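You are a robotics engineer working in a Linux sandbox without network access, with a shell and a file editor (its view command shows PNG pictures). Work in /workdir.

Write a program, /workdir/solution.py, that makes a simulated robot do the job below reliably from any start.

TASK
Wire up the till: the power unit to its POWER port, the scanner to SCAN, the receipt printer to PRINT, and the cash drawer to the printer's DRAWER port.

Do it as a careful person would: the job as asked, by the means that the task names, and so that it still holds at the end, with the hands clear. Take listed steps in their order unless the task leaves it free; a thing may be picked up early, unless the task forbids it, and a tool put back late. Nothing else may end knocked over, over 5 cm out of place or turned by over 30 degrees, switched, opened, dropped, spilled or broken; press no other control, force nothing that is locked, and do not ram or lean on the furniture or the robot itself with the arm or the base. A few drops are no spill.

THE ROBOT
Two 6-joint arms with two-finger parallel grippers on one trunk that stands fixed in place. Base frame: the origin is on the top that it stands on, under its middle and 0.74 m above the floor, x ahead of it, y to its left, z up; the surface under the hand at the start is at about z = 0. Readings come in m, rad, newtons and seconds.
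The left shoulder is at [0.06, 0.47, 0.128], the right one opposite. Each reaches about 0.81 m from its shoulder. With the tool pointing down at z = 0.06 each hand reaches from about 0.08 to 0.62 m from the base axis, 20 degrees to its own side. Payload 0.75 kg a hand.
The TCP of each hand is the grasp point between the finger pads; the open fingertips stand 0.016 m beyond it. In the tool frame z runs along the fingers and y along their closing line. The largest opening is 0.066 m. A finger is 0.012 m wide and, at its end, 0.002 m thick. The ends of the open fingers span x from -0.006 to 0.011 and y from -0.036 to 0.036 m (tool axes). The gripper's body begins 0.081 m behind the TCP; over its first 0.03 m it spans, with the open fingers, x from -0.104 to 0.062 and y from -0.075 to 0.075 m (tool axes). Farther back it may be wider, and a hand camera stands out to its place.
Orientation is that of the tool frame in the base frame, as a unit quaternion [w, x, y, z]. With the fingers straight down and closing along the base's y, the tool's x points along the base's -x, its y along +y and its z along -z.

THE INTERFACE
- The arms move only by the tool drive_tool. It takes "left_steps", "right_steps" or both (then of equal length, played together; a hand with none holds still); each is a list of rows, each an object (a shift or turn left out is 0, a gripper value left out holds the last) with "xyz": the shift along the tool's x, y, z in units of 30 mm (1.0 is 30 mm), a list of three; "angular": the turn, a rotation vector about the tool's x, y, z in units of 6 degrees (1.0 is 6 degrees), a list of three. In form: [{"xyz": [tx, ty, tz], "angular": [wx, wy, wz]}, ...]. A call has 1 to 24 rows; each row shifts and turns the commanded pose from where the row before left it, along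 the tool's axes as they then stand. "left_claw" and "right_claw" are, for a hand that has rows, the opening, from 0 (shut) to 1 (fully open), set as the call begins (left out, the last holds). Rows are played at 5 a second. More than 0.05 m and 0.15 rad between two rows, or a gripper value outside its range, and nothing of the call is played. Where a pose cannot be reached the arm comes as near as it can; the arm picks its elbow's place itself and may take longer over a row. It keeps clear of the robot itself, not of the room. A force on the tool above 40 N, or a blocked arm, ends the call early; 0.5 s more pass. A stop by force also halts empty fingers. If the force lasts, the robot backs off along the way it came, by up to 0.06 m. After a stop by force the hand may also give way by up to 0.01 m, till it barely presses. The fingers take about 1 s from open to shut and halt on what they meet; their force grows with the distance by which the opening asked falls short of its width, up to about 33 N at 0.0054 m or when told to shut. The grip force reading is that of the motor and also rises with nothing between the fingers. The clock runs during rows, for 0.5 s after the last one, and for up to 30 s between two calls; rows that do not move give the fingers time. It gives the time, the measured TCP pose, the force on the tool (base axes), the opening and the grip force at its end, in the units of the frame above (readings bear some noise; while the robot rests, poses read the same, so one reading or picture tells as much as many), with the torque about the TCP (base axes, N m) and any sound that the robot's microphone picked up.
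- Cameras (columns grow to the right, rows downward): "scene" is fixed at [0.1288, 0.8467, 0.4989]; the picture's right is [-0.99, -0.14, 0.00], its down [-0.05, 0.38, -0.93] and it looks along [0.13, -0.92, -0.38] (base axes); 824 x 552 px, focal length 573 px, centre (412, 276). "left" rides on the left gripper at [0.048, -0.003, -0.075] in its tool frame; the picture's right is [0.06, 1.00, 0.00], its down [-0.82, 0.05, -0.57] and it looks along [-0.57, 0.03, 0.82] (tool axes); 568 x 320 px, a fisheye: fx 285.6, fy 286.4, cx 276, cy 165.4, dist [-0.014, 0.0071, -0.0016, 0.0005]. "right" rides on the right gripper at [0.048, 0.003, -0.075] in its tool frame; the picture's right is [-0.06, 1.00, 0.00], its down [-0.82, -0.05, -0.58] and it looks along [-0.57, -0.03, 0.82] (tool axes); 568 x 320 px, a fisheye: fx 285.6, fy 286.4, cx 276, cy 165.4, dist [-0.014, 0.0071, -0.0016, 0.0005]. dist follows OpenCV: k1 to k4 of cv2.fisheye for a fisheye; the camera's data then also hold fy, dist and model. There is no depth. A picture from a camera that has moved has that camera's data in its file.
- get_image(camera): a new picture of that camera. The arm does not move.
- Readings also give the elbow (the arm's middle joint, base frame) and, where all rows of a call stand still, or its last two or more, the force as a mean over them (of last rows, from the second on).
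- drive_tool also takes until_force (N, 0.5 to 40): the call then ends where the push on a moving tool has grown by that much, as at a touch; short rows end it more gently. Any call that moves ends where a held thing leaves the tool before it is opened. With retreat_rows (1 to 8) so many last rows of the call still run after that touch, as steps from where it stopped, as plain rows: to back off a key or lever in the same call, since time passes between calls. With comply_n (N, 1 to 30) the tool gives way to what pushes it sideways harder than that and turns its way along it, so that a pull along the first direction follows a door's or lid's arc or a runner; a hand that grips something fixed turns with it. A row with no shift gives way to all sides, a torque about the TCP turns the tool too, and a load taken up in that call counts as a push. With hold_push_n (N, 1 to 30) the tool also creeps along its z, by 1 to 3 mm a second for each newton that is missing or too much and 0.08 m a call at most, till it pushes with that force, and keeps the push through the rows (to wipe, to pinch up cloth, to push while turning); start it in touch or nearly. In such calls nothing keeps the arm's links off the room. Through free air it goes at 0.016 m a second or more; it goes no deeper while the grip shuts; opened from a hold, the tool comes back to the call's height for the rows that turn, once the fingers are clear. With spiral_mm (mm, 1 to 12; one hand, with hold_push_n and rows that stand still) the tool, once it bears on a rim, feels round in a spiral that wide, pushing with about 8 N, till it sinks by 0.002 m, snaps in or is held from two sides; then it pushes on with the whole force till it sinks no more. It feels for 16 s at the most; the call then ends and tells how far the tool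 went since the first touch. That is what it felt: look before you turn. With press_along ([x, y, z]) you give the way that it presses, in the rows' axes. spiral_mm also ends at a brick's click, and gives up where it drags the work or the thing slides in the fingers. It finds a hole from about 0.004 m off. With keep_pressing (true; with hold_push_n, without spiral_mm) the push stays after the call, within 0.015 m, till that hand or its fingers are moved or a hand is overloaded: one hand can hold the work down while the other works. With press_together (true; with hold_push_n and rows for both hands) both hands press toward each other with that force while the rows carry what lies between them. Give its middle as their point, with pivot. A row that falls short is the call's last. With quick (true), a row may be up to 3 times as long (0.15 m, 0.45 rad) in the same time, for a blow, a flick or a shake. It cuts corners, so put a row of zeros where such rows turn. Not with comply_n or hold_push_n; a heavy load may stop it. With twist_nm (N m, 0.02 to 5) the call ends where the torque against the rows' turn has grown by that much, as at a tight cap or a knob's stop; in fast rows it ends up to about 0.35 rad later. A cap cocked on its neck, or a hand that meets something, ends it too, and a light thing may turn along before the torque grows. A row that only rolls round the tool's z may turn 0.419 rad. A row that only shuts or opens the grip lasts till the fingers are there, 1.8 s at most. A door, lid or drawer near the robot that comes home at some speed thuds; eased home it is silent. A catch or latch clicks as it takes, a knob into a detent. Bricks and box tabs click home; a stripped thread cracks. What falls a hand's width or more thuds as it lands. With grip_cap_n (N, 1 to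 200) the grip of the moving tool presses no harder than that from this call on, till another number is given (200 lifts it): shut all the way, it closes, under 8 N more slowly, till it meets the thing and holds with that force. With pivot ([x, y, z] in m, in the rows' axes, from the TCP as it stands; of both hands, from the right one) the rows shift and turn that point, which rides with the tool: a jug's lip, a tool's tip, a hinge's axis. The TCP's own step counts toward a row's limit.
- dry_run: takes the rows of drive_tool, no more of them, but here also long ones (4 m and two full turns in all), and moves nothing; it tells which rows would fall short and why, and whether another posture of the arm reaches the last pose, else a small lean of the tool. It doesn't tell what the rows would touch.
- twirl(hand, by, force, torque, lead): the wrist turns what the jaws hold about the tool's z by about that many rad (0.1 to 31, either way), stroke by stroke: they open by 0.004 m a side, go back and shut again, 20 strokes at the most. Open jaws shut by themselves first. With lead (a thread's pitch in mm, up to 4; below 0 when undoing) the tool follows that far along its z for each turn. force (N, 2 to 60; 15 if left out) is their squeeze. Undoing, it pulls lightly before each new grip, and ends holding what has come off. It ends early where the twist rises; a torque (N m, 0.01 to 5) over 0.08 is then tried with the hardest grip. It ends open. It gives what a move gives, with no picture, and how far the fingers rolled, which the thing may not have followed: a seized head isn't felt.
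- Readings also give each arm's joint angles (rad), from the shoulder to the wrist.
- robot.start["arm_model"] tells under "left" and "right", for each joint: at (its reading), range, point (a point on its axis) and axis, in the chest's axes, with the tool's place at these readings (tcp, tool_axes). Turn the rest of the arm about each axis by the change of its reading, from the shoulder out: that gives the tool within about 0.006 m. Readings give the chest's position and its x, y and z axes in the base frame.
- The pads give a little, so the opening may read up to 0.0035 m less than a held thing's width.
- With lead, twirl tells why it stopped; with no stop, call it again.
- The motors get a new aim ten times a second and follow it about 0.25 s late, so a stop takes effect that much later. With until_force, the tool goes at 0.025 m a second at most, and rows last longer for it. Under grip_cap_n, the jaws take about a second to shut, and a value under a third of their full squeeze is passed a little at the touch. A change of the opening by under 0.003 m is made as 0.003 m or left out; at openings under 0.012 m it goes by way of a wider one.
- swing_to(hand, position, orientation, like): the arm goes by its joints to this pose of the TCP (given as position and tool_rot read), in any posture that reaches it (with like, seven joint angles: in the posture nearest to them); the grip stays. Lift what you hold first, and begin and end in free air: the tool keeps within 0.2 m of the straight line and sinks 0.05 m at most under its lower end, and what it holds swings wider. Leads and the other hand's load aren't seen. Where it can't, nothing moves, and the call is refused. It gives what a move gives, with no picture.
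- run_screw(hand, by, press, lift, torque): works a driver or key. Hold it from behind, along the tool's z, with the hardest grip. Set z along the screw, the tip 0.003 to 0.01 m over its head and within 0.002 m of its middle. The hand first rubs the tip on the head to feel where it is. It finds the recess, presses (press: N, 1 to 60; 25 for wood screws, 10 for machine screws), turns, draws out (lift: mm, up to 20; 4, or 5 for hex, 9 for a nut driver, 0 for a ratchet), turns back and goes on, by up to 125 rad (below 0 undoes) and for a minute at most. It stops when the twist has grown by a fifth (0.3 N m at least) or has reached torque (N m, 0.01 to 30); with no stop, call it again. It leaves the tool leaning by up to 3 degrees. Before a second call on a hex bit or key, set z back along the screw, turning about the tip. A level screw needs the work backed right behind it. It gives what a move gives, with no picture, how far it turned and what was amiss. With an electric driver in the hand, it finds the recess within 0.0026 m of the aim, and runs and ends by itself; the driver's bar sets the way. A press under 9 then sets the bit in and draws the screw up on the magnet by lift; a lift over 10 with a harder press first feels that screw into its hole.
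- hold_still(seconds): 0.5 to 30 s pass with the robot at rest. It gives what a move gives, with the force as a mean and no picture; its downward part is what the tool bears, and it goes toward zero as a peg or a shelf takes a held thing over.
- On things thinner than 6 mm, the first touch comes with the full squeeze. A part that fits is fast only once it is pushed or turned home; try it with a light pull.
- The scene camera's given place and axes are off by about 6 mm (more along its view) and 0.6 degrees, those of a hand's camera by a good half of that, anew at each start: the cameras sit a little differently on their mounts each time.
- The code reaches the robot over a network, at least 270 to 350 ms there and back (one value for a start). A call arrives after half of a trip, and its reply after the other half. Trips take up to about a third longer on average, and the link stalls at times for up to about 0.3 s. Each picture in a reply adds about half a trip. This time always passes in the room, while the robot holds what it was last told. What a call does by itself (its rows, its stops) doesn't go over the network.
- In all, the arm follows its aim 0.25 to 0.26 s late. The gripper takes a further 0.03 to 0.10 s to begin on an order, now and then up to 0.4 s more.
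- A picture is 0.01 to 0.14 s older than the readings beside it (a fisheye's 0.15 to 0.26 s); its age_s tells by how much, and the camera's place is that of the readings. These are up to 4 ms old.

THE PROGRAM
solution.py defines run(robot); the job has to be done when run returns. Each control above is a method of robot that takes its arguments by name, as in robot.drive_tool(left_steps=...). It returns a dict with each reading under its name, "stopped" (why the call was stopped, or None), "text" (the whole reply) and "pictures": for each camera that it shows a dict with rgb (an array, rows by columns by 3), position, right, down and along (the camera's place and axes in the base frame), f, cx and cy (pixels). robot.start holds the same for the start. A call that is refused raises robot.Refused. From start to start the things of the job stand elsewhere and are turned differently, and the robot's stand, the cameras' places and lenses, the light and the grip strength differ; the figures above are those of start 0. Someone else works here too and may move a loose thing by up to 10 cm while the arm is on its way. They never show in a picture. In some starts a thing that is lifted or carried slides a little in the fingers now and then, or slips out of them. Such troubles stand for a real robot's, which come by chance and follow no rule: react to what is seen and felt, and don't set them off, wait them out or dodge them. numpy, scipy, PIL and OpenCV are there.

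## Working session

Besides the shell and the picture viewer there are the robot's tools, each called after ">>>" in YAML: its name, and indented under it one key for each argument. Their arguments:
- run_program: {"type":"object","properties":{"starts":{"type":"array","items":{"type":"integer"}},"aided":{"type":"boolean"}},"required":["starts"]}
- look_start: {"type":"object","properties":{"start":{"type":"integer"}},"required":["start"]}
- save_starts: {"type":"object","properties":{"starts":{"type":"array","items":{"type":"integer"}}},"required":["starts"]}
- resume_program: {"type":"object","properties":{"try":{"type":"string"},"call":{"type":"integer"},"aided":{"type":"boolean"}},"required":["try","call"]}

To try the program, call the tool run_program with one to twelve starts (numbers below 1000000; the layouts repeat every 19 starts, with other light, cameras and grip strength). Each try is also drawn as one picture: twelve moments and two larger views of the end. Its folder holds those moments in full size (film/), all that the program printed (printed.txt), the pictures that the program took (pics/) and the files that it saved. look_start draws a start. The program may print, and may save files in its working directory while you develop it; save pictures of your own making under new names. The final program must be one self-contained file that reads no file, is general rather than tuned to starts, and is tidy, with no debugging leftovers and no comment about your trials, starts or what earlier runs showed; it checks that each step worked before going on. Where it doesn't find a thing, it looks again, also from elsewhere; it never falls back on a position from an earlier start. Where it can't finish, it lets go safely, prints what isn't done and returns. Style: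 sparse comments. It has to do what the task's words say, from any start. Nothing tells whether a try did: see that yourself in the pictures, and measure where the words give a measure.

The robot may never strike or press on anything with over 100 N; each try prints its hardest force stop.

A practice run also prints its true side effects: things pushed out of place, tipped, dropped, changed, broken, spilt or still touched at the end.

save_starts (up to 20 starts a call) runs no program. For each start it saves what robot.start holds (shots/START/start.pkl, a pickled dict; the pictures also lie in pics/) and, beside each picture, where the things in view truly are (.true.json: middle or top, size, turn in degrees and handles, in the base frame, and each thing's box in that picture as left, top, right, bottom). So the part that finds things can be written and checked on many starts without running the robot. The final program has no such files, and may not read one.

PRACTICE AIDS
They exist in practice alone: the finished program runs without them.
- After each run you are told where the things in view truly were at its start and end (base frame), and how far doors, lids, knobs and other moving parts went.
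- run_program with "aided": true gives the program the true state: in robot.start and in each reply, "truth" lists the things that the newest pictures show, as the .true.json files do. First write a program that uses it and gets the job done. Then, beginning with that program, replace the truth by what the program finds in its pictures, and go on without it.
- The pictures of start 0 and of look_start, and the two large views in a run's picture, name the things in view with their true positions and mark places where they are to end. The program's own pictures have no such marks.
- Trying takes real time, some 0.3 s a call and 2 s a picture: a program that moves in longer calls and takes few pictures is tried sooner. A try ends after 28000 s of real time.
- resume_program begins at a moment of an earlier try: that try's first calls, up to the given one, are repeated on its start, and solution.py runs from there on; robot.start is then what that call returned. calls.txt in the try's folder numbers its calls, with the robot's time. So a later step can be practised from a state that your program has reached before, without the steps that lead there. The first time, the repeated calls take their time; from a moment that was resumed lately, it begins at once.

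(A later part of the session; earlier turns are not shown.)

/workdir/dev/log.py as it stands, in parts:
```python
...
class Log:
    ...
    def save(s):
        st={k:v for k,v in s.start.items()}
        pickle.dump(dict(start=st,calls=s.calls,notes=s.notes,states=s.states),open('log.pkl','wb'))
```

```bash
cd /workdir && sed -n 965,1340p solution.py
```

```text
                    self.learn(arm, pics[-1], fit)
        self.find_eye(arm, pics)


# ---------------------------------------------------------------- the job
LEADS = (('red', 'OUT', 'POWER'), ('blue', 'SCANNER', 'SCAN'),
         ('black', 'PRINTER', 'PRINT'), ('yellow', 'LOCK', 'DRAWER'))
PINCH = np.array([0.004, 0, 0.011])
TETHER = 0.38
# A plug whose best grasp costs more than this is first pulled free by its cable.
AWKWARD = 5.5
# Kinds of grasps: the places along the plug, the tilts and the skews, each best first.
FOR_A_PORT = (-0.003, 0.001, -0.008), (32, 28, 24, 40, 16), (0, 12, -12, 24, -24)
FOR_A_MOVE = (-0.003, 0.007, -0.009), (20, 35, 5, -15), (0, 12, -12, 24, -24, 38, -38)
BY_THE_NOSE = (-0.012,), (30, 22, 40), (0, 12, -12)
PATCH = [v.ravel() for v in np.meshgrid(*[np.linspace(-1, 1, 11)] * 2)]
PIECE = np.outer(np.linspace(-0.007, 0.007, 8), [1, 0, 0])
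HOME = {colour: length + 0.001 for colour, length in TIP.items()}


def grasp_pose(plug, along, skew, tilt, lean, gap, height):
    """The tool pinching a lying plug `along` from its middle, with the fingertips `height` over its underside."""
    M = tool_pose(0, 0, 0, heading(plug) + skew, tilt, lean)
    corners = [(x, side * (gap / 2 + 0.001), 0.016) for x in (-0.005, 0.0105) for side in (1, -1)]
    lowest = apply(M, corners)[:, 2].min()
    place = apply(plug, (along, 0, 0))
    z = max(place[2] - LYING, 0) + height - lowest
    M[:3, 3] = *(place - apply(M, PINCH))[:2], z
    return M


# The tool of a hand that takes a plug over, in the plug's frame.
TAKING = shift(z=-LYING) @ grasp_pose(shift(z=LYING), -0.008, 0, 32, 0, 0.027, 0.002)


def laid_flat(plug, yaw):
    return frame(rot(2, np.radians(yaw)), (*plug[:2, 3], LYING))


def wariness(grasp, tried):
    """The cost of a grasp for being like ones that were tried before."""
    return sum(2 / (1 + norm(to_vector(inv(F) @ grasp) / np.repeat((0.008, 0.2), 3)) ** 2) for F in tried)


def squared(held):
    """A plug's pose in the tool once the pads have lined it up."""
    x, y = held[:3, 0] * [1, 0, 1], (0, np.sign(held[1, 1]), 0)
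    x /= norm(x)
    return frame(np.c_[x, y, np.cross(x, y)], held[:3, 3] * [1, 0, 1])


def is_sideways(arm):
    """Whether the fingers hold a plug by its top and underside."""
    return 0.013 < arm.gap < 0.0145


class Job(Rig):

    def __init__(self, robot):
        super().__init__(robot)
        self.pictures = []
        self.home = set()
        self.random = np.random.default_rng(0)
        self.forget()

    def forget(self):
        """Clears the record of grasps, cable pinches and toppled plugs that is kept for the lead at hand."""
        self.tried, self.pinched, self.toppled = [], [], []

    def seat(self, port, colour, depth=None):
        """The pose of a plug whose tip is `depth` inside a port, or fully home."""
        return self.port(port) @ shift((HOME[colour] if depth is None else depth) - TIP[colour] - BODY[0] / 2)

    # ---- finding

    def scan(self, arm, colour, expected=None):
        """Takes a picture and returns the loose plugs of a colour in it."""
        pic = self.look(arm)
        for port, each in self.seated.items():
            pic['free'] &= 1 - silhouette(pic, self.seat(port, each), 1.25 * BOX)
        plugs = {c: [M for M in find_plugs(pic, c, self.row[0, 3] - 0.003, expected if c == colour else None)
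                     if not self.is_furnished(M[:3, 3])] for c in TIP}
        # The robot's own parts and the shadow of a coloured plug can look like a black plug.
        coloured = plugs['red'] + plugs['blue'] + plugs['yellow']
        plugs['black'] = [M for M in plugs['black'] if not self.shows_robot(pic, M[:3, 3])
                          and all(norm((M - P)[:3, 3]) > 0.014 for P in coloured)]
        self.pictures.append(dict(pic, plugs=plugs))
        return plugs[colour]

    def search(self, colour, y, wanted):
        """Looks over the counter, beginning round y, until so many loose plugs of a colour are seen."""
        front, plugs = self.row[0, 3], []
        views = [(front - 0.10, y, 0.22, 0), (front - 0.2, y, 0.22, 0), (front - 0.10, y - 0.15, 0.2, 0),
                 (front - 0.10, y + 0.15, 0.2, 0), (0.1, y, 0.22, 0)]
        views += [(x, 0.2 * side, 0.2, yaw * side) for side in (np.sign(y), -np.sign(y))
                  for x, yaw in ((0.14, 120), (0.2, 90))]
        views += [(x, across, 0.17, yaw) for across in sorted(np.arange(-0.4, 0.45, 0.16), key=lambda v: abs(v - y))
                  for x, yaw in ((front - 0.08, 90 * np.sign(-across)), (0.16, 0), (front - 0.06, 0))]
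        for x, across, z, yaw in views:
            across = np.clip(across, -0.36, 0.36) + self.random.uniform(-0.01, 0.01)
            arms = self.arms if across > 0 else self.arms[::-1]
            arm = next((a for a in arms for tilt, drop in ((0, 0), (0, 0.06), (15, 0.08))
                        if self.travel(a, tool_pose(x, across, z - drop, yaw, tilt))), None)
            if arm:
                for M in self.scan(arm, colour):
                    plugs = [P for P in plugs if norm(P[:3, 3] - M[:3, 3]) > 0.016] + [M]
            if len(plugs) >= wanted:
                break
        return plugs

    def hover(self, arm, place, distances):
        """Brings the camera over a place, facing along it if it can."""
        views = sorted(itertools.product((0, 15, 30, 45), (0, 20, -20, 45, -45, 90, -90), distances),
                       key=lambda view: view[0] / 15 + abs(view[1]) / 25 + abs(view[2] - distances[0]) * 20)
        return any(self.travel(arm, tool_pose(*place[:3, 3], heading(place) + turn, tilt) @ shift(z=-distance))
                   for tilt, turn, distance in views)

    def inspect(self, arm, colour, plug):
        """Looks at a plug and the cable behind it from close above, and returns the plug's pose."""
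        if self.hover(arm, plug @ shift(-0.08), (0.12, 0.15, 0.09)):
            self.scan(arm, colour)
        for turn in (0, 0.7, -0.7):
            if self.hover(arm, plug @ frame(rot(2, turn)), (0.09, 0.12)):
                found = [M for M in self.scan(arm, colour, plug) if norm((M - plug)[:3, 3]) < 0.13]
                if found:
                    return min(found, key=lambda M: norm((M - plug)[:3, 3]))
        self.tried.append(plug)
        raise Trouble('the plug is not where it was seen')

    def sampler(self, measure):
        """A function that reads a measure of the latest pictures at points in the room."""
        layers = [(pic, inv(pic['camera']), measure(pic)) for pic in self.pictures[-4:]]

        def read(points):
            values = np.full(len(points), 0.1)
            for pic, to_camera, layer in layers:
                uv = project(pic, apply(to_camera, points))[None]
                seen = sample(pic['free'], uv, cv2.INTER_NEAREST)[0] > 0
                values[seen] = sample(layer, uv)[0, seen]
            return values

        return read

    def crowding(self, plug, colour, whole_lead=False):
        """A function that tells how much of some points is covered by anything but this plug (or its lead)."""
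        def others(pic):
            own = silhouette(pic, plug, 1.15 * BOX, BOX * (1, 0.5, 0.6) - (0.028, 0, 0.001)) | whole_lead
            nose = silhouette(pic, plug, BOX * (0.6, 1, 0.9) + (0.023, 0, 0))
            ignored = {'black': nose, colour: own | nose}
            return np.max([lead_cover(pic, c) * (1 - ignored.get(c, 0)) for c in TIP], 0)

        read, neighbours = self.sampler(others), []
        for c, M in [(c, M) for pic in self.pictures[-4:] for c in TIP for M in pic['plugs'][c]]:
            if c != colour or norm(M[:3, 3] - plug[:3, 3]) > 0.016:
                neighbours = [P for P in neighbours if norm(P[:3, 3] - M[:3, 3]) > 0.014] + [M]

        def covered(points):
            values = read(points)
            for M in neighbours:
                x, y, _ = apply(inv(M), points).T
                values[(abs(x - 0.004) < 0.026) & (abs(y) < 0.009)] = 3
            return values.mean()

        return covered

    def trace(self, colour, plug):
        """Follows the cable behind a plug: the length up to, and a level frame at, each centimetre of it."""
        read = self.sampler(lambda pic: lead_cover(pic, colour))
        site = frame(rot(2, np.radians(heading(plug))), (*plug[:2, 3], CABLE)) @ shift(-0.03)
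        for length in np.arange(0.04, 0.165, 0.01):
            bends = [(site @ frame(rot(2, a)) @ shift(-0.01), a) for a in np.radians(np.arange(-30, 31, 5))]
            site = max(bends, key=lambda bend: read(apply(bend[0], PIECE)).mean() - 0.2 * abs(bend[1]))[0]
            yield length, site

    def loops_round(self, colour, plug):
        """The plugged leads between whose ports a plug lies, except those that its own lead has to cross."""
        spans = {c: sorted(self.port(p)[1, 3] for p in ports) for c, *ports in LEADS}
        return {c for c, (low, high) in spans.items() if c != colour and c in self.seated.values()
                and low - 0.04 < plug[1, 3] < high and not any(low < y < high for y in spans[colour])}

    def snag(self, colour, plug):
        """How far behind a plug a lead lies across it, or a plugged one that it would hook; 0 if none does."""
        spine = apply(plug, np.linspace((-0.026, 0, 0.005), (0.012, 0, 0.005), 39))
        crossed = self.sampler(lambda pic: other_leads(pic, colour))(spine).max() > 0.8
        readers = [self.sampler(lambda pic: lead_cover(pic, c)) for c in self.loops_round(colour, plug)]
        return max((length for length, site in self.trace(colour, plug) for read in readers
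                    if read(apply(site, 1.5 * PIECE + (0.012, 0, 0))).max() > 0.8), default=0.03 * crossed)

    # ---- planning

    def port_path(self, arm, colour, port, held, room=0.004):
        """The arm's joints in front of a port and at it, if it can put a plug in that it holds so."""
        path = [arm.joints_for(self.seat(port, colour, depth) @ inv(held)) for depth in (-0.022, HOME[colour])]
        if all(q is not None for q in path) and self.is_clear(arm, path, 0.028, room, 0.005):
            return path
        return None

    def carry_legs(self, arm, start, end):
        """The legs of a low move between two tool poses that keeps off the devices, or None."""
        a, b = arm.numbers(start), arm.numbers(end)
        ways = sorted(itertools.product((0.06, 0.09, 0.04, 0.12, 0.02), (0.02, 0.045, 0.07, 0), (0.5, 0, 1)),
                      key=lambda way: abs(way[0] - 0.07) + 2 * (way[1] or 0.1) + 0.05 * abs(way[2] - 0.5))
        asked = 0
        for back, rise, late in ways:
            x, z = self.row[0, 3] - back, max(a[2], b[2]) + rise
            over_a, over_b = np.r_[min(a[0], x), a[1], z, a[3:]], np.r_[min(b[0], x), b[1], z, b[3:]]
            turn = [] if late == 0.5 else [np.r_[over_b[:3], a[3:]] if late else np.r_[over_a[:3], b[3:]]]
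            stops, legs = [a, over_a, *turn, over_b, b], []
            for A, B in zip(stops, stops[1:]):
                legs.append(arm.line(tool_pose(*A), tool_pose(*B), 0.014))
                room = 0 if A is a else 0.004 if B is b or not rise else 0.01
                if not self.is_clear(arm, legs[-1], 0.018, room, -0.002):
                    break
            else:
                if self.accepts(arm, sum(legs, [])):
                    return legs
                asked += 1
                if asked == 4:
                    break
        return None

    def approach(self, arm, grasp, width):
        """The arm's joints on the way down to a grasp and up again, if it keeps clear."""
        poses = grasp @ shift(z=-0.045), grasp @ shift(z=-0.02), grasp, shift(z=0.03) @ grasp
        path = [arm.joints_for(M) for M in poses]
        return path if all(q is not None for q in path) and self.is_clear(arm, path, width, 0.006, -1) else None

    def grasps(self, arm, colour, plug, port, covered, kind=None):
        """Ways to take a plug, best first: (cost, tool pose, opening, joints). With no port, just to move it."""
        alongs, tilts, skews = kind or (FOR_A_PORT if port else FOR_A_MOVE)
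        failed = sum(norm(F[:2, 3] - plug[:2, 3]) < 0.025 for F in self.tried)
        choices = []
        for along, skew in itertools.product(alongs, skews):
            width = 0.027 + 0.0003 * abs(skew)
            M, (x, y) = plug @ frame(rot(2, np.radians(skew)), (along, 0, 0)), PATCH
            between = covered(apply(M, np.c_[0.012 * x + 0.003, 0.007 * y, 0 * x + 0.008]))
            beside = max(covered(apply(M, np.c_[0.008 * x - 0.001, side * width / 2 + 0.005 * y, 0 * x - 0.003]))
                         for side in (1, -1))
            for tilt, lean in itertools.product(tilts, (0, 8, -8, 16, -16)):
                M = grasp_pose(plug, along, skew, tilt, lean, width, 0.0042 if beside > 0.1 else 0.002)
                cost = abs(along - alongs[0]) * 120 + abs(tilt - tilts[0]) / 12 + 7 * beside + 40 * between
                cost += abs(skew / 12) ** 1.6 + abs(lean / 8) ** 1.6 + 3 * failed + wariness(M, self.tried)
                choices.append((cost, M, width))
        for cost, M, width in sorted(choices, key=lambda choice: choice[0]):
            path = self.approach(arm, M, width)
            if path and port:
                held = squared(inv(M) @ plug)
                goal = self.port_path(arm, colour, port, held)
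                # The plug may tip a little in the fingers.
                tipped = (self.port_path(arm, colour, port, held @ frame(rot(1, a)), 0.002) for a in (0.06, -0.06))
                path = goal and all(tipped) and abs(goal[0][5] - path[2][5]) < 3.6 and path + goal
            if path:
                yield cost, M, width, path

    def pinches(self, arm, colour, plug, covered, beyond):
        """Ways to take a plug's cable beyond some length, best first: (length, cable frame, tool pose, opening)."""
        read, choices = self.sampler(lambda pic: lead_cover(pic, colour)), []
        sites = [(length, site) for length, site in self.trace(colour, plug)
                 if length > beyond and read(apply(site, PIECE)).mean() > 0.6]
        for (length, site), skew in itertools.product(sites, (0, 20, -20, 40, -40, 55, -55)):
            width, (x, y) = 0.018 + 0.0002 * abs(skew), PATCH
            jaws = np.c_[0.01 * x, (width / 2 + 0.004) * y, 0 * x]
            crowd = covered(apply(site @ frame(rot(2, np.radians(skew))), jaws))
            for tilt, lean in itertools.product((10, 25, -10, 35), (0, 8, -8, 16, -16)):
                M = grasp_pose(site, 0, skew, tilt, lean, width, -0.0005)
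                cost = 20 * length + abs(skew) / 25 + abs(lean) / 6 + abs(tilt - 10) / 20
                choices.append((cost + 25 * crowd + 2 * wariness(M, self.pinched), length, site, M, width))
        for _, length, site, M, width in sorted(choices, key=lambda choice: choice[0]):
            if self.approach(arm, M, width):
                yield length, site, M, width

    def best_grasp(self, arm, colour, plug, port, covered):
        """The best grasp that the arm can get to and go on from: (cost, tool pose, opening)."""
        for cost, M, width, path in itertools.islice(self.grasps(arm, colour, plug, port, covered), 60):
            if not self.accepts(arm, path) or not self.route(arm, M @ shift(z=-0.045), width):
                continue
            end = self.seat(port, colour, -0.022) @ inv(squared(inv(M) @ plug)) if port else shift(-0.02, 0, 0.02) @ M
            if self.carry_legs(arm, shift(z=0.02) @ M, end):
                return cost, M, width
        return np.inf, None, None

    # ---- handling

    def grip(self, arm, grasp):
        """Goes down from above a grasp and closes the fingers. Returns where the tool then was."""
        self.pictures = []
        self.glide(arm, grasp @ shift(z=-0.024))
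        self.glide(arm, grasp @ shift(z=-0.009))
        for _ in range(2):
            self.creep(arm, (grasp - arm.tool())[:3, 3])
            if arm.force[2] > 6 or not 0.001 < arm.tool()[2, 3] - grasp[2, 3] < 0.0045:
                break
        reached = arm.tool()
        if norm((reached - grasp)[:3, 3]) > 0.0055 or reached[2, 3] - grasp[2, 3] > 0.0045:
            raise Trouble('the fingers did not get down')
        self.play(arm, [], 0, rest=5)
        return reached

    def take(self, arm, plug, grasp):
        arm.held = squared(inv(self.grip(arm, grasp)) @ plug)
        if arm.gap < 0.003:
            raise Trouble('the fingers missed the plug')

    def pick(self, arm, colour, plug, grasp, width):
        """Takes a lying plug and lifts it a little."""
        self.tried.append(grasp)
        if not self.travel(arm, grasp @ shift(z=-0.045), width):
            raise Trouble('no way to the plug')
        seen, share = fit_lying(unhidden(self.look(arm), colour), colour, plug)
        moved = to_vector(inv(plug) @ seen)
        if share < 0.3 or norm(moved[:2]) > 0.007 or abs(moved[5]) > 0.2:
            raise Trouble('the plug has moved')
        self.take(arm, seen, shift(*(seen - plug)[:2, 3]) @ grasp)
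        self.glide(arm, shift(z=0.02) @ arm.tool())

    def refit_held(self, arm, colour, pic):
        """Measures how the plug sits in the fingers, where it may have slid. Returns how well its outline fits."""
        if arm.gap < 0.012:
            raise Trouble('the plug has slipped')
        eye = arm.camera_in_tool()
        M, support = fit_held(pic, colour, inv(eye) @ arm.held)
        if support >= 10:
            arm.held = eye @ M
        return support

    def check_hold(self, arm, colour):
        """Makes sure that the fingers hold the plug as planned, and no other lead with it."""
        pic, planned, tries = self.look(arm), arm.held, len(self.tried)
        support = self.refit_held(arm, colour, pic)
        between = silhouette(pic, pic['camera'] @ inv(arm.camera_in_tool()) @ arm.held, 0.8 * BOX) & pic['free']
        foreign = other_leads(pic, colour)[between > 0].sum() / (between.sum() + 1)
        slid = norm((arm.held - planned)[:3, 3])
        square = 0.015 < arm.gap < 0.01605 + 0.0002 * tries and slid < 0.0045 + 0.0005 * tries
        if support < 12 or foreign > 0.06 or not square:
            raise Trouble('the fingers do not hold the plug alone and squarely')

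    def carry(self, arm, goal):
        """Brings the held plug to the pose `goal`."""
        legs = self.carry_legs(arm, arm.tool(arm.aim), goal @ inv(arm.held))
        if legs is None:
            raise Trouble('no way to carry the plug')
        for leg in legs:
            self.play(arm, leg, rest=0)
            if arm.gap < 0.012:
                raise Trouble('the plug has slipped out')

    def let_go(self, arm):
        """Sets down what the hand holds, opens it and draws it back."""
        if arm.held is not None and arm.gap > 0.003:
            tip = apply(arm.tool() @ arm.held, (0.03, 0, 0))
            if tip[0] > self.row[0, 3] - 0.015:
                self.glide(arm, shift(self.row[0, 3] - 0.02 - tip[0]) @ arm.tool())
            lowest = min(apply(arm.tool() @ arm.held, HULL)[:, 2].min(), self.clearance(arm, arm.q, 0.027)[1])
            self.glide(arm, shift(z=0.002 - lowest) @ arm.tool())
        self.release(arm)

    def release(self, arm):
        arm.held = None
        self.pictures = []
        self.play(arm, [], 0.027, rest=3)
        for away in (arm.tool() @ shift(z=-0.045), shift(z=0.04) @ arm.tool(), shift(-0.02, 0, 0.02) @ arm.tool()):
            path = arm.line(arm.tool(), away, 0.012)
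            if self.is_clear(arm, path, 0.027, min(0.003, self.clearance(arm, arm.q, 0.027)[0] - 0.001), -1):
                return self.play(arm, path)

    def tip_pose(self, arm, colour, port):
        """Sees where the held plug's tip is, in the port's frame."""
        pic = self.look(arm)
        if colour == 'black':
            pic['free'] &= 1 - silhouette(pic, self.port(port), *dark_edges(port))
        self.refit_held(arm, colour, pic)
        camera = inv(self.row) @ pic['camera']
        fit = locate_camera(pic, camera, 6, (0.002, 0.005))
        if fit:
            camera = fit[0]
        plug = self.row @ camera @ inv(arm.camera_in_tool()) @ arm.held
```

```bash
cd /workdir && sed -n 1340,1714p solution.py
```

```text
        plug = self.row @ camera @ inv(arm.camera_in_tool()) @ arm.held
        return inv(self.port(port)) @ plug @ shift(BODY[0] / 2 + TIP[colour])

    def tracker(self, arm, colour, port):
        """Looks at the held plug and returns a function that gives its tip's pose from the joint readings."""
        in_tool = inv(arm.tool()) @ self.port(port) @ self.tip_pose(arm, colour, port)
        return lambda: inv(self.port(port)) @ arm.tool() @ in_tool

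    def align(self, arm, colour, port, offset):
        """Brings the tip just before the hole and returns its tracker."""
        tip = self.tracker(arm, colour, port)
        for depth in (-0.012, -0.005) * 3:
            move = self.port(port) @ shift(depth, *offset) @ inv(self.port(port) @ tip())
            self.glide(arm, move @ arm.tool(), step=0.003)
            tip = self.tracker(arm, colour, port)
            if depth > -0.01 and norm(to_vector(tip())[3:]) < 0.05:
                break
        for attempt in range(6):
            miss = np.r_[-0.001, offset] - tip()[:3, 3]
            if miss[0] < 0.002 and norm(miss[1:]) < 0.0007 + 0.0001 * attempt:
                break
            self.creep(arm, miss * (1, 0.7, 0.7), 0.02 * (miss[0] < 1.5 * norm(miss[1:])))
        return tip

    def press(self, arm, colour, port, tip):
        """Pushes the plug along the port's axis, harder step by step, till it snaps in. Returns whether it is in."""
        aim, q, first = arm.aim, arm.q, tip()
        axes, rates = self.port(port)[:3, :3], arm.rates(arm.q)
        lever = (self.port(port) @ first - arm.tool())[:3, 3]
        load = rates.T @ np.r_[axes[:, 0], np.cross(lever, axes[:, 0])] / STIFFNESS
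        roll, yaw = (np.linalg.solve(rates, np.r_[np.cross(lever, w), w]) for w in np.radians(axes.T[::2]))
        rocking = np.repeat([roll + yaw, -roll - yaw, yaw - roll, roll - yaw], 2, 0)
        # The shoulder gives way, and the arm counts as blocked if it lags by more.
        most = min(28, 0.118 / abs(load).max())
        depths, side, self.snapped = [first[0, 3]], np.zeros(3), False
        for force, rock in ((0, 0), (6, 0), (11, 0), (16, 0), (20, 0.7), (24, 1), (28, 1.5), (28, 2), (28, 2), (36, 2)):
            reach = max(depths[-1], 0.004) - depths[0]
            push = min(force, most * max(1, force / 28)) * load
            goal = aim + push + np.linalg.solve(rates, np.r_[axes @ (side + (reach, 0, 0)), 0, 0, 0])
            aims = [(arm.aim + goal) / 2] + (list(goal + rock * rocking) if rock else []) + [goal]
            try:
                self.play(arm, aims)
            except Trouble:
                return self.snapped or tip()[0, 3] > 0.006
            now = tip()[:3, 3]
            depths.append(now[0])
            if force < 1:
                first[1:3, 3] = now[1:]
            else:
                side[1:] -= 0.7 * (now - first[:3, 3])[1:]
            stalled = force > 15 and now[0] < max(min(0.0055, depths[1] + 0.001), min(0.0075, depths[1] + 0.0005))
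            missed = (stalled and depths[0] < 0.003) or (force > 10 and now[0] < 0.0033)
            if self.snapped or missed or -arm.force @ axes[:, 0] > 32 or now[0] > HOME[colour] + 0.004:
                break
        self.play(arm, list(np.linspace(arm.aim, arm.q + aim - q, 3)[1:]))
        return self.snapped or (depths[-1] > 0.006 and not missed)

    def withdraw(self, arm, tip):
        self.glide(arm, shift(-0.022 - tip()[0, 3]) @ arm.tool())

    def insert(self, arm, colour, port):
        """Puts the plug that is held in front of a port into it, and lets go."""
        for offset in np.array([(0, 0), (0, -0.7), (0, -1.8), (0, 1.5)]) / 1000:
            tip = self.align(arm, colour, port, offset)
            if self.press(arm, colour, port, tip):
                return self.release(arm)
            self.withdraw(arm, tip)
        raise Trouble('the plug did not find the hole')

    def look_at_port(self, arm, colour, port):
        """The pose of the plug in a port, seen from above; None if there is no plug."""
        seat = self.seat(port, colour)
        for back, tilt in ((0.012, 12), (0.03, 25), (0.04, 35)):
            if self.travel(arm, shift(-back) @ tool_pose(*seat[:3, 3], 0, tilt) @ shift(z=-0.055), 0.04):
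                pic = self.look(arm)
                fit = locate_camera(pic, inv(self.row) @ pic['camera'], 6, (0.002, 0.005))
                camera = self.row @ fit[0] if fit else pic['camera']
                M = fit_plugged(pic, colour, inv(camera) @ seat)
                if M is not None:
                    return camera @ M
        return None

    def regrip(self, colour, port, plug):
        """Takes a plug that sticks in a port. Returns the arm that holds it, or None."""
        arms = sorted(self.arms, key=lambda arm: abs(arm.shoulder[1] - plug[1, 3]))
        for distance, arm, tilt in itertools.product((0.045, 0.028), arms, (32, 24, 40)):
            grasp = grasp_pose(plug, -0.003, 0, tilt, 0, 0.027, 0.002)
            if (self.port_path(arm, colour, port, squared(inv(grasp) @ plug))
                    and self.travel(arm, grasp @ shift(z=-distance), 0.027)):
                self.take(arm, plug, grasp)
                return arm
        return None

    def confirm(self, arm, colour, port):
        """Makes sure that the plug in a port is home; if it is not, takes it afresh and pushes again."""
        self.home.discard(port)
        self.seated.pop(port, None)
        for attempt in range(5):
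            plug = self.look_at_port(arm, colour, port)
            if plug is None:
                break
            off = to_vector(inv(self.seat(port, colour)) @ plug)
            short, askew = -off[0], norm(off[4:]) > 0.1
            if short < 0.0022 and not askew:
                self.home.add(port)
            else:
                arm = self.regrip(colour, port, plug)
            if port in self.home or arm is None:
                self.seated[port] = colour
                return
            if attempt == 4:
                break
            tip = self.tracker(arm, colour, port)
            if short > 0.003 and (askew or attempt % 2):
                self.withdraw(arm, tip)
                self.insert(arm, colour, port)
            else:
                self.press(arm, colour, port, tip)
                self.release(arm)
        raise Trouble(f'no plug is home in {port}')

    def is_toppled(self, plug):
        """Whether a plug was found to lie on its side."""
        return any(norm((M - plug)[:3, 3]) < 0.03 for M in self.toppled)

    def anchors(self, colour):
        return [self.seat(port, colour) for port, each in self.seated.items() if each == colour]

    def is_slack(self, colour, place, length=0):
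        """Whether the part of a lead that is `length` behind its loose plug can be brought to a place."""
        return all(norm((place - anchor)[:3, 3]) < TETHER - length for anchor in self.anchors(colour))

    def good_spots(self, colour, port, spots, covered, toppled=False):
        """Of some (cost, pose) for a plug, those from which it can be taken to its port, best first."""
        patch = np.c_[0.028 * PATCH[0] + 0.003, 0.024 * PATCH[1], 0 * PATCH[0] - 0.004]
        spots = [(cost + 25 * covered(apply(M, patch)), M) for cost, M in spots
                 if M[0, 3] < self.row[0, 3] - 0.07 and self.is_slack(colour, M)]
        return (M for _, M in sorted(spots, key=lambda spot: spot[0]) if self.is_handy(colour, M, port, toppled))

    def move_aside(self, arm, colour, plug, port, toppled=False):
        """Lays a plug down where it can be taken for its port. Returns whether it could."""
        covered = self.crowding(plug, colour)
        _, grasp, width = self.best_grasp(arm, colour, plug, None, covered)
        if grasp is None:
            return False
        held = squared(inv(grasp) @ plug)
        turns = np.array((0, 25, -25, -50, -90)) * np.sign(heading(plug))
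        steps = itertools.product(np.arange(-0.09, 0.16, 0.03), np.arange(-0.39, 0.4, 0.03), turns)
        spots = [(10 * np.hypot(x, y) + abs(turn) / 40, shift(x, y) @ laid_flat(plug, heading(plug) + turn))
                 for x, y, turn in steps if np.hypot(x, y) > 0.04]
        for spot in self.good_spots(colour, port, spots, covered, toppled):
            q = arm.joints_for(spot @ inv(held))
            if (q is not None and self.is_clear(arm, [q], width, 0.008, -1)
                    and self.carry_legs(arm, shift(z=0.02) @ grasp, shift(z=0.012) @ spot @ inv(held))):
                self.pick(arm, colour, plug, grasp, width)
                self.carry(arm, shift(z=0.012) @ spot)
                self.let_go(arm)
                return True
        return False

    def pull_free(self, arm, colour, plug, port, snag):
        """Draws a plug into the open by its raised cable, so that other leads slide off. Returns whether it could."""
        covered = self.crowding(plug, colour, whole_lead=True)
        for length, site, grasp, width in itertools.islice(self.pinches(arm, colour, plug, covered, snag), 25):
            x, y, _ = plug[:3, 3] - site[:3, 3]
            bearing = np.degrees(np.arctan2(y, x))
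            spots = [(12 * distance + abs(turn) / 57, laid_flat(plug, bearing + turn) @ shift(-distance))
                     for turn in range(-60, 61, 15) for distance in max(0.05, snag + 0.02) + 0.02 * np.arange(6)]
            spots = [(cost, M) for cost, M in spots
                     if apply(M, (-length, 0, 0))[0] > 0.03 and self.is_slack(colour, M @ shift(-length), length)]
            for spot in itertools.islice(self.good_spots(colour, port, spots, covered), 12):
                step = apply(spot, (-length, 0, 0))[:2] - site[:2, 3]
                rise = min(0.8 * length, 0.08)
                stops = [shift(*part * step, z) @ grasp
                         for part, z in ((0, 0.008), (0.1, rise), (0.7, rise), (1, 0.008))]
                legs = [arm.line(A, B, 0.01) for A, B in zip(stops, stops[1:])]
                if (all(self.is_clear(arm, leg, width, 0.005, 0) for leg in legs) and self.accepts(arm, sum(legs, []))
                        and self.travel(arm, grasp @ shift(z=-0.045), width)):
                    self.pinched.append(grasp)
                    self.grip(arm, grasp)
                    for stop in stops:
                        self.glide(arm, stop)
                    self.release(arm)
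                    return True
        return False

    def meeting(self, giver, colour, plug, grasp, port):
        """A plug's pose in the air as the giver holds it and as the other hand is to take it, or None."""
        taker, held = self.other(giver), squared(inv(grasp) @ plug)
        places = itertools.product(np.arange(0.15, self.row[0, 3] - 0.08, 0.03), np.arange(-0.2, 0.21, 0.04),
                                   range(-120, 121, 20))
        for x, y, turn in sorted(places, key=lambda v: norm(v[:2] - plug[:2, 3]) + abs(v[2]) / 600):
            M = frame(rot(2, np.radians(heading(plug) + turn)), (x, y, 0.09))
            for roll in (np.pi / 4, -np.pi / 4) if self.is_slack(colour, M, 0.04) else ():
                given, taken = M @ frame(rot(0, roll)), M @ frame(rot(0, -roll))
                tools = given @ inv(held), taken @ TAKING
                giving, taking = ([arm.joints_for(tool @ shift(z=z)) for z in (0.005, -0.055)]
                                  for arm, tool in zip((giver, taker), tools))
                if (all(q is not None for q in giving + taking) and self.is_apart(giver, giving[0], taking[1])
                        and self.is_clear(giver, giving, 0.027, 0.015, 0.04)
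                        and self.is_clear(taker, taking, 0.027, 0.015, 0.04)
                        and self.carry_legs(giver, shift(z=0.02) @ grasp, tools[0])
                        and self.carry_legs(taker, tools[1], self.seat(port, colour, -0.022) @ TAKING)):
                    return given, taken
        return None

    def take_over(self, taker, colour, plug):
        """Takes a plug out of the other hand, which then leaves."""
        giver = self.other(taker)
        if not any(self.travel(taker, plug @ TAKING @ shift(z=-distance), 0.027) for distance in (0.055, 0.04)):
            raise Trouble('no way to the other hand')
        pic, finger = self.look(taker), FINGER + (0, giver.gap / 2, 0)
        pic['free'] &= 1 - silhouette(pic, giver.tool(), finger, finger * (1, -1, 1))
        M, count, share = fit_outline(pic, inv(pic['camera']) @ plug, np.repeat((0.003, 0.05), 3), plug_outline,
                                      colour, (9, 6, 3, 2))
        if share > 0.5:
            plug = frame(plug[:3, :3], (pic['camera'] @ M)[:3, 3])
        self.take(taker, plug, plug @ TAKING)
        if not 0.015 < taker.gap < 0.0175:
            self.release(taker)
            raise Trouble('the second hand did not get the plug')
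        self.release(giver)
        self.park(giver)

    def hand_over(self, arm, colour, plug, port):
        """Passes a plug that lies on its side from hand to hand, so that its flanks are held. Returns the taker."""
        self.toppled = [M for M in self.toppled if norm((M - plug)[:3, 3]) > 0.03]
        covered, turned = self.crowding(plug, colour), plug @ frame(rot(2, np.pi))
        givers = [giver for giver in self.arms if self.port_path(self.other(giver), colour, port, inv(TAKING))]
        options = [(*way[:3], giver) for giver in givers
                   for way in itertools.islice(self.grasps(giver, colour, turned, None, covered, BY_THE_NOSE), 2)
                   if way[0] < AWKWARD + 3]
        for cost, grasp, width, giver in sorted(options, key=lambda option: option[0]):
            meeting = self.meeting(giver, colour, plug, grasp, port)
            if meeting:
                self.pick(giver, colour, plug, grasp, width)
                if not is_sideways(giver):
                    self.let_go(giver)
                    return None
                self.carry(giver, meeting[0])
                self.take_over(self.other(giver), colour, giver.tool() @ giver.held @ inv(meeting[0]) @ meeting[1])
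                return self.other(giver)
        if not self.move_aside(arm, colour, plug, port, toppled=True):
            raise Trouble('the plug lies on its side and cannot be passed on')
        return None

    def is_handy(self, colour, plug, port, toppled):
        """Whether a plug lying so could be taken plainly and put into the port; a toppled one by passing it on."""
        for arm, tilt in itertools.product(self.arms, (32, 24)):
            grasp = grasp_pose(plug, *((0.012, 180) if toppled else (-0.003, 0)), tilt, 0, 0.027, 0.002)
            last, held = (self.other(arm), inv(TAKING)) if toppled else (arm, squared(inv(grasp) @ plug))
            q = arm.joints_for(grasp)
            if q is not None and np.all(self.clearance(arm, q, 0.027) > (0.008, -1, 0.045)):
                if self.port_path(last, colour, port, held) and (not toppled or self.approach(arm, grasp, 0.027)):
                    return True
        return False

    def choose_end(self, colour, ports):
        """Finds the loose ends of a lead and picks the easiest: (arm, plug, port)."""
        ports = sorted(ports, key=lambda p: -PORTS[p][0])
        middle = np.mean([self.port(p)[1, 3] for p in ports])
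        plugs = sorted(self.search(colour, middle, len(ports)), key=lambda M: -M[1, 3])
        if not plugs:
            raise NotFound(f'no loose {colour} plug was found')
        if len(plugs) >= len(ports) == 2:
            pairs = [(plugs[0], ports[0]), (plugs[-1], ports[1])]
        else:
            pairs = [(M, ports[0 if heading(M) > 0 else -1]) for M in plugs]
        options = []
        for (plug, port), arm in itertools.product(pairs, self.arms):
            grasps = self.grasps(arm, colour, plug, port, self.crowding(plug, colour))
            cost = min(next(grasps, (np.inf,))[0], AWKWARD + 3)
            reach = norm(plug[:3, 3] - arm.shoulder) + 4 * abs(self.port(port)[1, 3] - arm.shoulder[1])
            # A lead that is pushed rather than pulled can roll its other plug over, or shove it deeper into a loop.
            other = max(self.anchors(colour) or plugs, key=lambda M: norm((M - plug)[:2, 3]))
            pushed = max(norm((other - plug)[:2, 3]) - norm((other - self.port(port))[:2, 3]), 0)
            deeper = self.loops_round(colour, other) & self.loops_round(colour, other @ shift(pushed / 2))
            variety = self.random.uniform(0, 1.5 * max(len(self.tried) - 1, 0))
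            cost += 2 * reach + (75 if deeper else 25) * pushed + 20 * self.is_toppled(plug)
            options.append((cost + variety, arm, plug, port))
        return min(options, key=lambda option: option[0])[1:]

    def fetch(self, arm, colour, plug, port):
        """Takes a plug for its port and returns the arm; a plug that lies awkwardly is only moved into the open."""
        cost, grasp, width = self.best_grasp(arm, colour, plug, port, self.crowding(plug, colour))
        snag = self.snag(colour, plug) if len(self.pinched) < 3 else 0
        for beyond in [snag] * bool(snag) + [0] * bool(cost > AWKWARD + 1.5 * len(self.pinched)):
            if any(self.pull_free(a, colour, plug, port, beyond) for a in (arm, self.other(arm))):
                return None
        if grasp is None:
            if self.move_aside(arm, colour, plug, port):
                return None
            self.tried.append(plug)
            raise Trouble('the plug cannot be taken')
        self.pick(arm, colour, plug, grasp, width)
        if is_sideways(arm):
            self.toppled.append(plug)
            self.let_go(arm)
            return None
        return arm

    def connect_end(self, colour, ports):
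        """One attempt at one loose end of a lead."""
        arm, plug, port = self.choose_end(colour, ports)
        plug = self.inspect(arm, colour, plug)
        arm = (self.hand_over if self.is_toppled(plug) else self.fetch)(arm, colour, plug, port)
        if arm is None:
            return
        self.check_hold(arm, colour)
        if self.port_path(arm, colour, port, arm.held, 0.002) is None:
            raise Trouble('the plug cannot be put in the way it is held')
        self.carry(arm, self.seat(port, colour, -0.022))
        try:
            self.insert(arm, colour, port)
        except Trouble as trouble:
            print(f'Setback: {trouble}')
            self.recover()
        self.confirm(arm, colour, port)
        self.forget()

    def connect(self, colour, *ports):
        self.forget()
        fruitless = 0
        for _ in range(18):
            missing = [p for p in ports if p not in self.seated]
            if not missing or fruitless == 2:
                return
            try:
                self.connect_end(colour, missing)
            except Trouble as trouble:
                print(f'Setback: {trouble}')
                fruitless += isinstance(trouble, NotFound)
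                self.recover()

    def recover(self):
        for arm in self.arms:
            if arm.held is not None or arm.tool()[2, 3] < 0.045:
                for step in (self.let_go, self.release):
                    try:
                        step(arm)
                        break
                    except Trouble:
                        continue

    def check_all(self):
        """Looks at every plug once more; those that have come out count as loose again."""
        for port in [port for port in PORTS if port in self.seated]:
            try:
                self.confirm(self.left if self.port(port)[1, 3] > 0.04 else self.right, self.seated[port], port)
            except Trouble as trouble:
                print(f'Setback: {trouble}')
                self.recover()


def run(robot):
    job = Job(robot)
    try:
        for arm in (job.right, job.left):
            job.calibrate(arm)
        for _ in range(3):
            for lead in LEADS:
                job.connect(*lead)
            job.check_all()
            if len(job.home) == len(PORTS):
                break
    except Trouble as trouble:
        print('Stopped:', trouble)
    for arm in job.arms:
        try:
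            job.park(arm)
        except Trouble as trouble:
            print(f'The {arm.name} arm is not parked: {trouble}')
    missing = [port for _, *ports in LEADS for port in ports if port not in job.home]
    print('Not plugged in: ' + ', '.join(missing) if missing else 'All four leads are plugged in.')
```

```bash
cd /workdir/runs/073_start440 && head -5 calls.txt | cut -c1-300; wc -l calls.txt; sed -n 780,845p calls.txt | cut -c1-220; ls film; ls pics | grep png | tr '\n' ' '
```

```text
1 3.1 s drive_tool
2 5.8 s drive_tool
3 6.2 s get_image
4 10.1 s drive_tool
5 10.4 s get_image
844 calls.txt
780 1331.8 s drive_tool
781 1333.9 s drive_tool
782 1338.6 s drive_tool
783 1340.7 s drive_tool
784 1341.0 s get_image
785 1343.2 s drive_tool
786 1343.5 s get_image
787 1345.8 s drive_tool
788 1346.1 s get_image
789 1348.2 s drive_tool
790 1349.7 s drive_tool
791 1351.2 s drive_tool
792 1352.7 s drive_tool
793 1354.2 s drive_tool
794 1357.4 s drive_tool
795 1360.5 s drive_tool
796 1363.6 s drive_tool
797 1365.1 s drive_tool
798 1366.8 s drive_tool
799 1368.7 s drive_tool
800 1370.0 s drive_tool
801 1371.5 s drive_tool
802 1372.9 s drive_tool
803 1373.3 s get_image
804 1375.5 s drive_tool
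805 1380.4 s drive_tool
806 1381.6 s drive_tool
807 1382.0 s dry_run
808 1383.2 s drive_tool
809 1385.2 s drive_tool
810 1386.9 s drive_tool
811 1387.3 s get_image
812 1387.8 s dry_run
813 1389.1 s drive_tool
814 1390.8 s drive_tool
815 1392.3 s drive_tool
816 1392.6 s get_image
817 1394.2 s drive_tool
818 1395.8 s drive_tool
819 1397.3 s drive_tool
820 1397.6 s get_image
821 1399.2 s drive_tool
822 1400.7 s drive_tool
823 1402.2 s drive_tool
824 1402.5 s get_image
825 1404.3 s drive_tool
826 1408.4 s drive_tool
827 1409.9 s drive_tool
828 1411.4 s drive_tool
829 1416.3 s drive_tool
830 1418.3 s drive_tool
831 1418.7 s get_image
832 1420.2 s drive_tool
833 1422.0 s drive_tool
834 1423.4 s drive_tool
835 1423.9 s get_image
836 1425.5 s drive_tool
837 1426.9 s drive_tool
838 1428.5 s drive_tool
839 1428.8 s get_image
840 1430.4 s drive_tool
841 1432.5 s drive_tool
842 1432.8 s get_image
843 1435.7 s drive_tool
844 1436.9 s drive_tool
00_0s.png
01_52s.png
02_94s.png
03_160s.png
04_224s.png
05_348s.png
06_476s.png
07_695s.png
08_813s.png
09_1003s.png
10_1177s.png
11_1437s.png
000_left.png 000_right.png 000_scene.png 004_right.png 006_right.png 009_right.png 011_right.png 014_right.png 016_right.png 019_right.png 026_left.png 028_left.png 031_left.png 033_left.png 037_left.png 040_left.png 044_left.png 046_left.png 049_left.png 051_left.png 054_left.png 056_left.png 077_left.png 080_left.png 082_left.png 085_left.png 087_left.png 093_left.png 100_left.png 106_left.png 108_left.png 110_left.png 126_left.png 128_left.png 130_left.png 133_left.png 136_left.png 143_left.png 149_left.png 151_left.png 153_left.png 166_left.png 168_left.png 170_left.png 173_left.png 176_left.png 183_left.png 190_left.png 196_left.png 198_left.png 200_left.png 203_left.png 210_left.png 217_left.png 223_left.png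 225_left.png 228_left.png 240_left.png 242_left.png 245_left.png 248_left.png 287_left.png 289_left.png 291_left.png 296_left.png 302_left.png 306_left.png 309_left.png 311_left.png 322_left.png 327_right.png 329_right.png 331_right.png 334_left.png 338_right.png 341_right.png 344_right.png 348_right.png 355_right.png 361_right.png 368_right.png 370_right.png 372_right.png 383_right.png 385_right.png 388_right.png 390_right.png 394_left.png 398_right.png 402_right.png 405_right.png 408_right.png 429_right.png 431_right.png 434_right.png 436_right.png 442_right.png 448_right.png 453_right.png 457_right.png 459_right.png 470_right.png 472_right.png 476_right.png 479_right.png 481_right.png 486_right.png 492_right.png 498_right.png 500_right.png 502_right.png 514_right.png 516_right.png 518_right.png 520_right.png 536_right.png 538_right.png 540_right.png 543_right.png 549_right.png 559_right.png 563_right.png 567_right.png 572_right.png 578_right.png 582_right.png 584_right.png 586_right.png 600_right.png 609_left.png 614_left.png 618_left.png 622_left.png 630_right.png 634_right.png 638_right.png 642_right.png 646_right.png 649_right.png 655_left.png 663_right.png 667_right.png 672_right.png 689_left.png 696_right.png 700_right.png 705_right.png 721_left.png 728_right.png 732_right.png 737_right.png 757_left.png 761_left.png 765_left.png 769_left.png 778_left.png 791_left.png 799_right.png 806_left.png 810_left.png 816_left.png 829_right.png 840_right.png 845_right.png 847_right.png 849_right.png 864_right.png 873_left.png 878_left.png 882_left.png 886_left.png 893_right.png 897_right.png 901_right.png 904_right.png 
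```

```bash
cd /workdir && python3 - <<'E'
from PIL import Image
import glob
fs=['829_right','840_right','845_right','847_right','849_right','864_right','893_right','897_right']
ims=[Image.open(f'runs/073_start440/pics/{f}.png').convert('RGB') for f in fs]
w,h=ims[0].size
S=Image.new('RGB',(w*2,h*4))
for i,im in enumerate(ims):
    im=im.point(lambda v:int(255*(v/255)**0.6))
    S.paste(im,((i%2)*w,(i//2)*h))
S.save('view/s440_end.png')
E
ls dev
```

```text
__pycache__
aims.py
al.pkl
ba.pkl
ba.py
build.sh
c1.py
cal_189.pkl
cal_208.pkl
cal_k402.pkl
clean.py
cm.py
cmpf.py
cmpv.py
cv.py
data.py
dbg1.py
dbg2.py
e1.py
e2.py
e3.py
e4.py
e5.py
e6.py
e7.py
e_now.py
e_roll.py
e_roll2.py
e_roll3.py
ed.py
em.pkl
em.py
ends.py
exp_head.py
face.py
final.py
final_v1.py
final_v2.py
final_v3.py
final_v4.py
final_v5.py
final_v6.py
fm.py
fo.py
fv.py
glob_.py
gs.py
gs2.py
h1.py
hd.py
heldset.py
hf1.py
hf2.py
hf3.py
hf4.py
holds.py
hook.py
hs.py
hv.py
hz.py
job.py
job_031.py
job_y6.py
k1.py
k2.py
kin.py
log.py
lp.py
lz.py
mm.py
mont.py
mv.py
nt.sh
obs.pkl
ov.py
pl.py
plan.py
plug.py
ps.py
pulls.py
pv.py
rb.sh
replay.py
resume.py
rx.sh
sl.py
st.py
stem1.py
stub.py
stubr.py
stubr2.py
stubx.py
sv.py
t1.py
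t10.py
t2.py
t3.py
t4.py
t5.py
t6.py
t7.py
t8.py
t9.py
t_g.py
t_pp.py
t_pp2.py
t_roll.py
t_roll2.py
t_s.py
top.py
tx.py
u1.py
u10.py
u2.py
u3.py
u4.py
u5.py
u6.py
u7.py
u8.pkl
u8.py
u9.py
v1.py
v2.py
v3.py
v4.py
v5.py
v6.py
v6b.py
vl.py
w1.py
w2.py
w3.py
w4.py
w5.py
w6.py
w7.py
w8.py
x1.py
x10.py
x10b.py
x1a.py
x2.py
x3.py
x4.py
x5.py
x6.py
x7.py
x8.py
x8b.py
x9.py
xb.sh
y1.py
y2.py
y3.py
y4.py
y5.py
y6.py
y7.py
y8.py
y9.py
```

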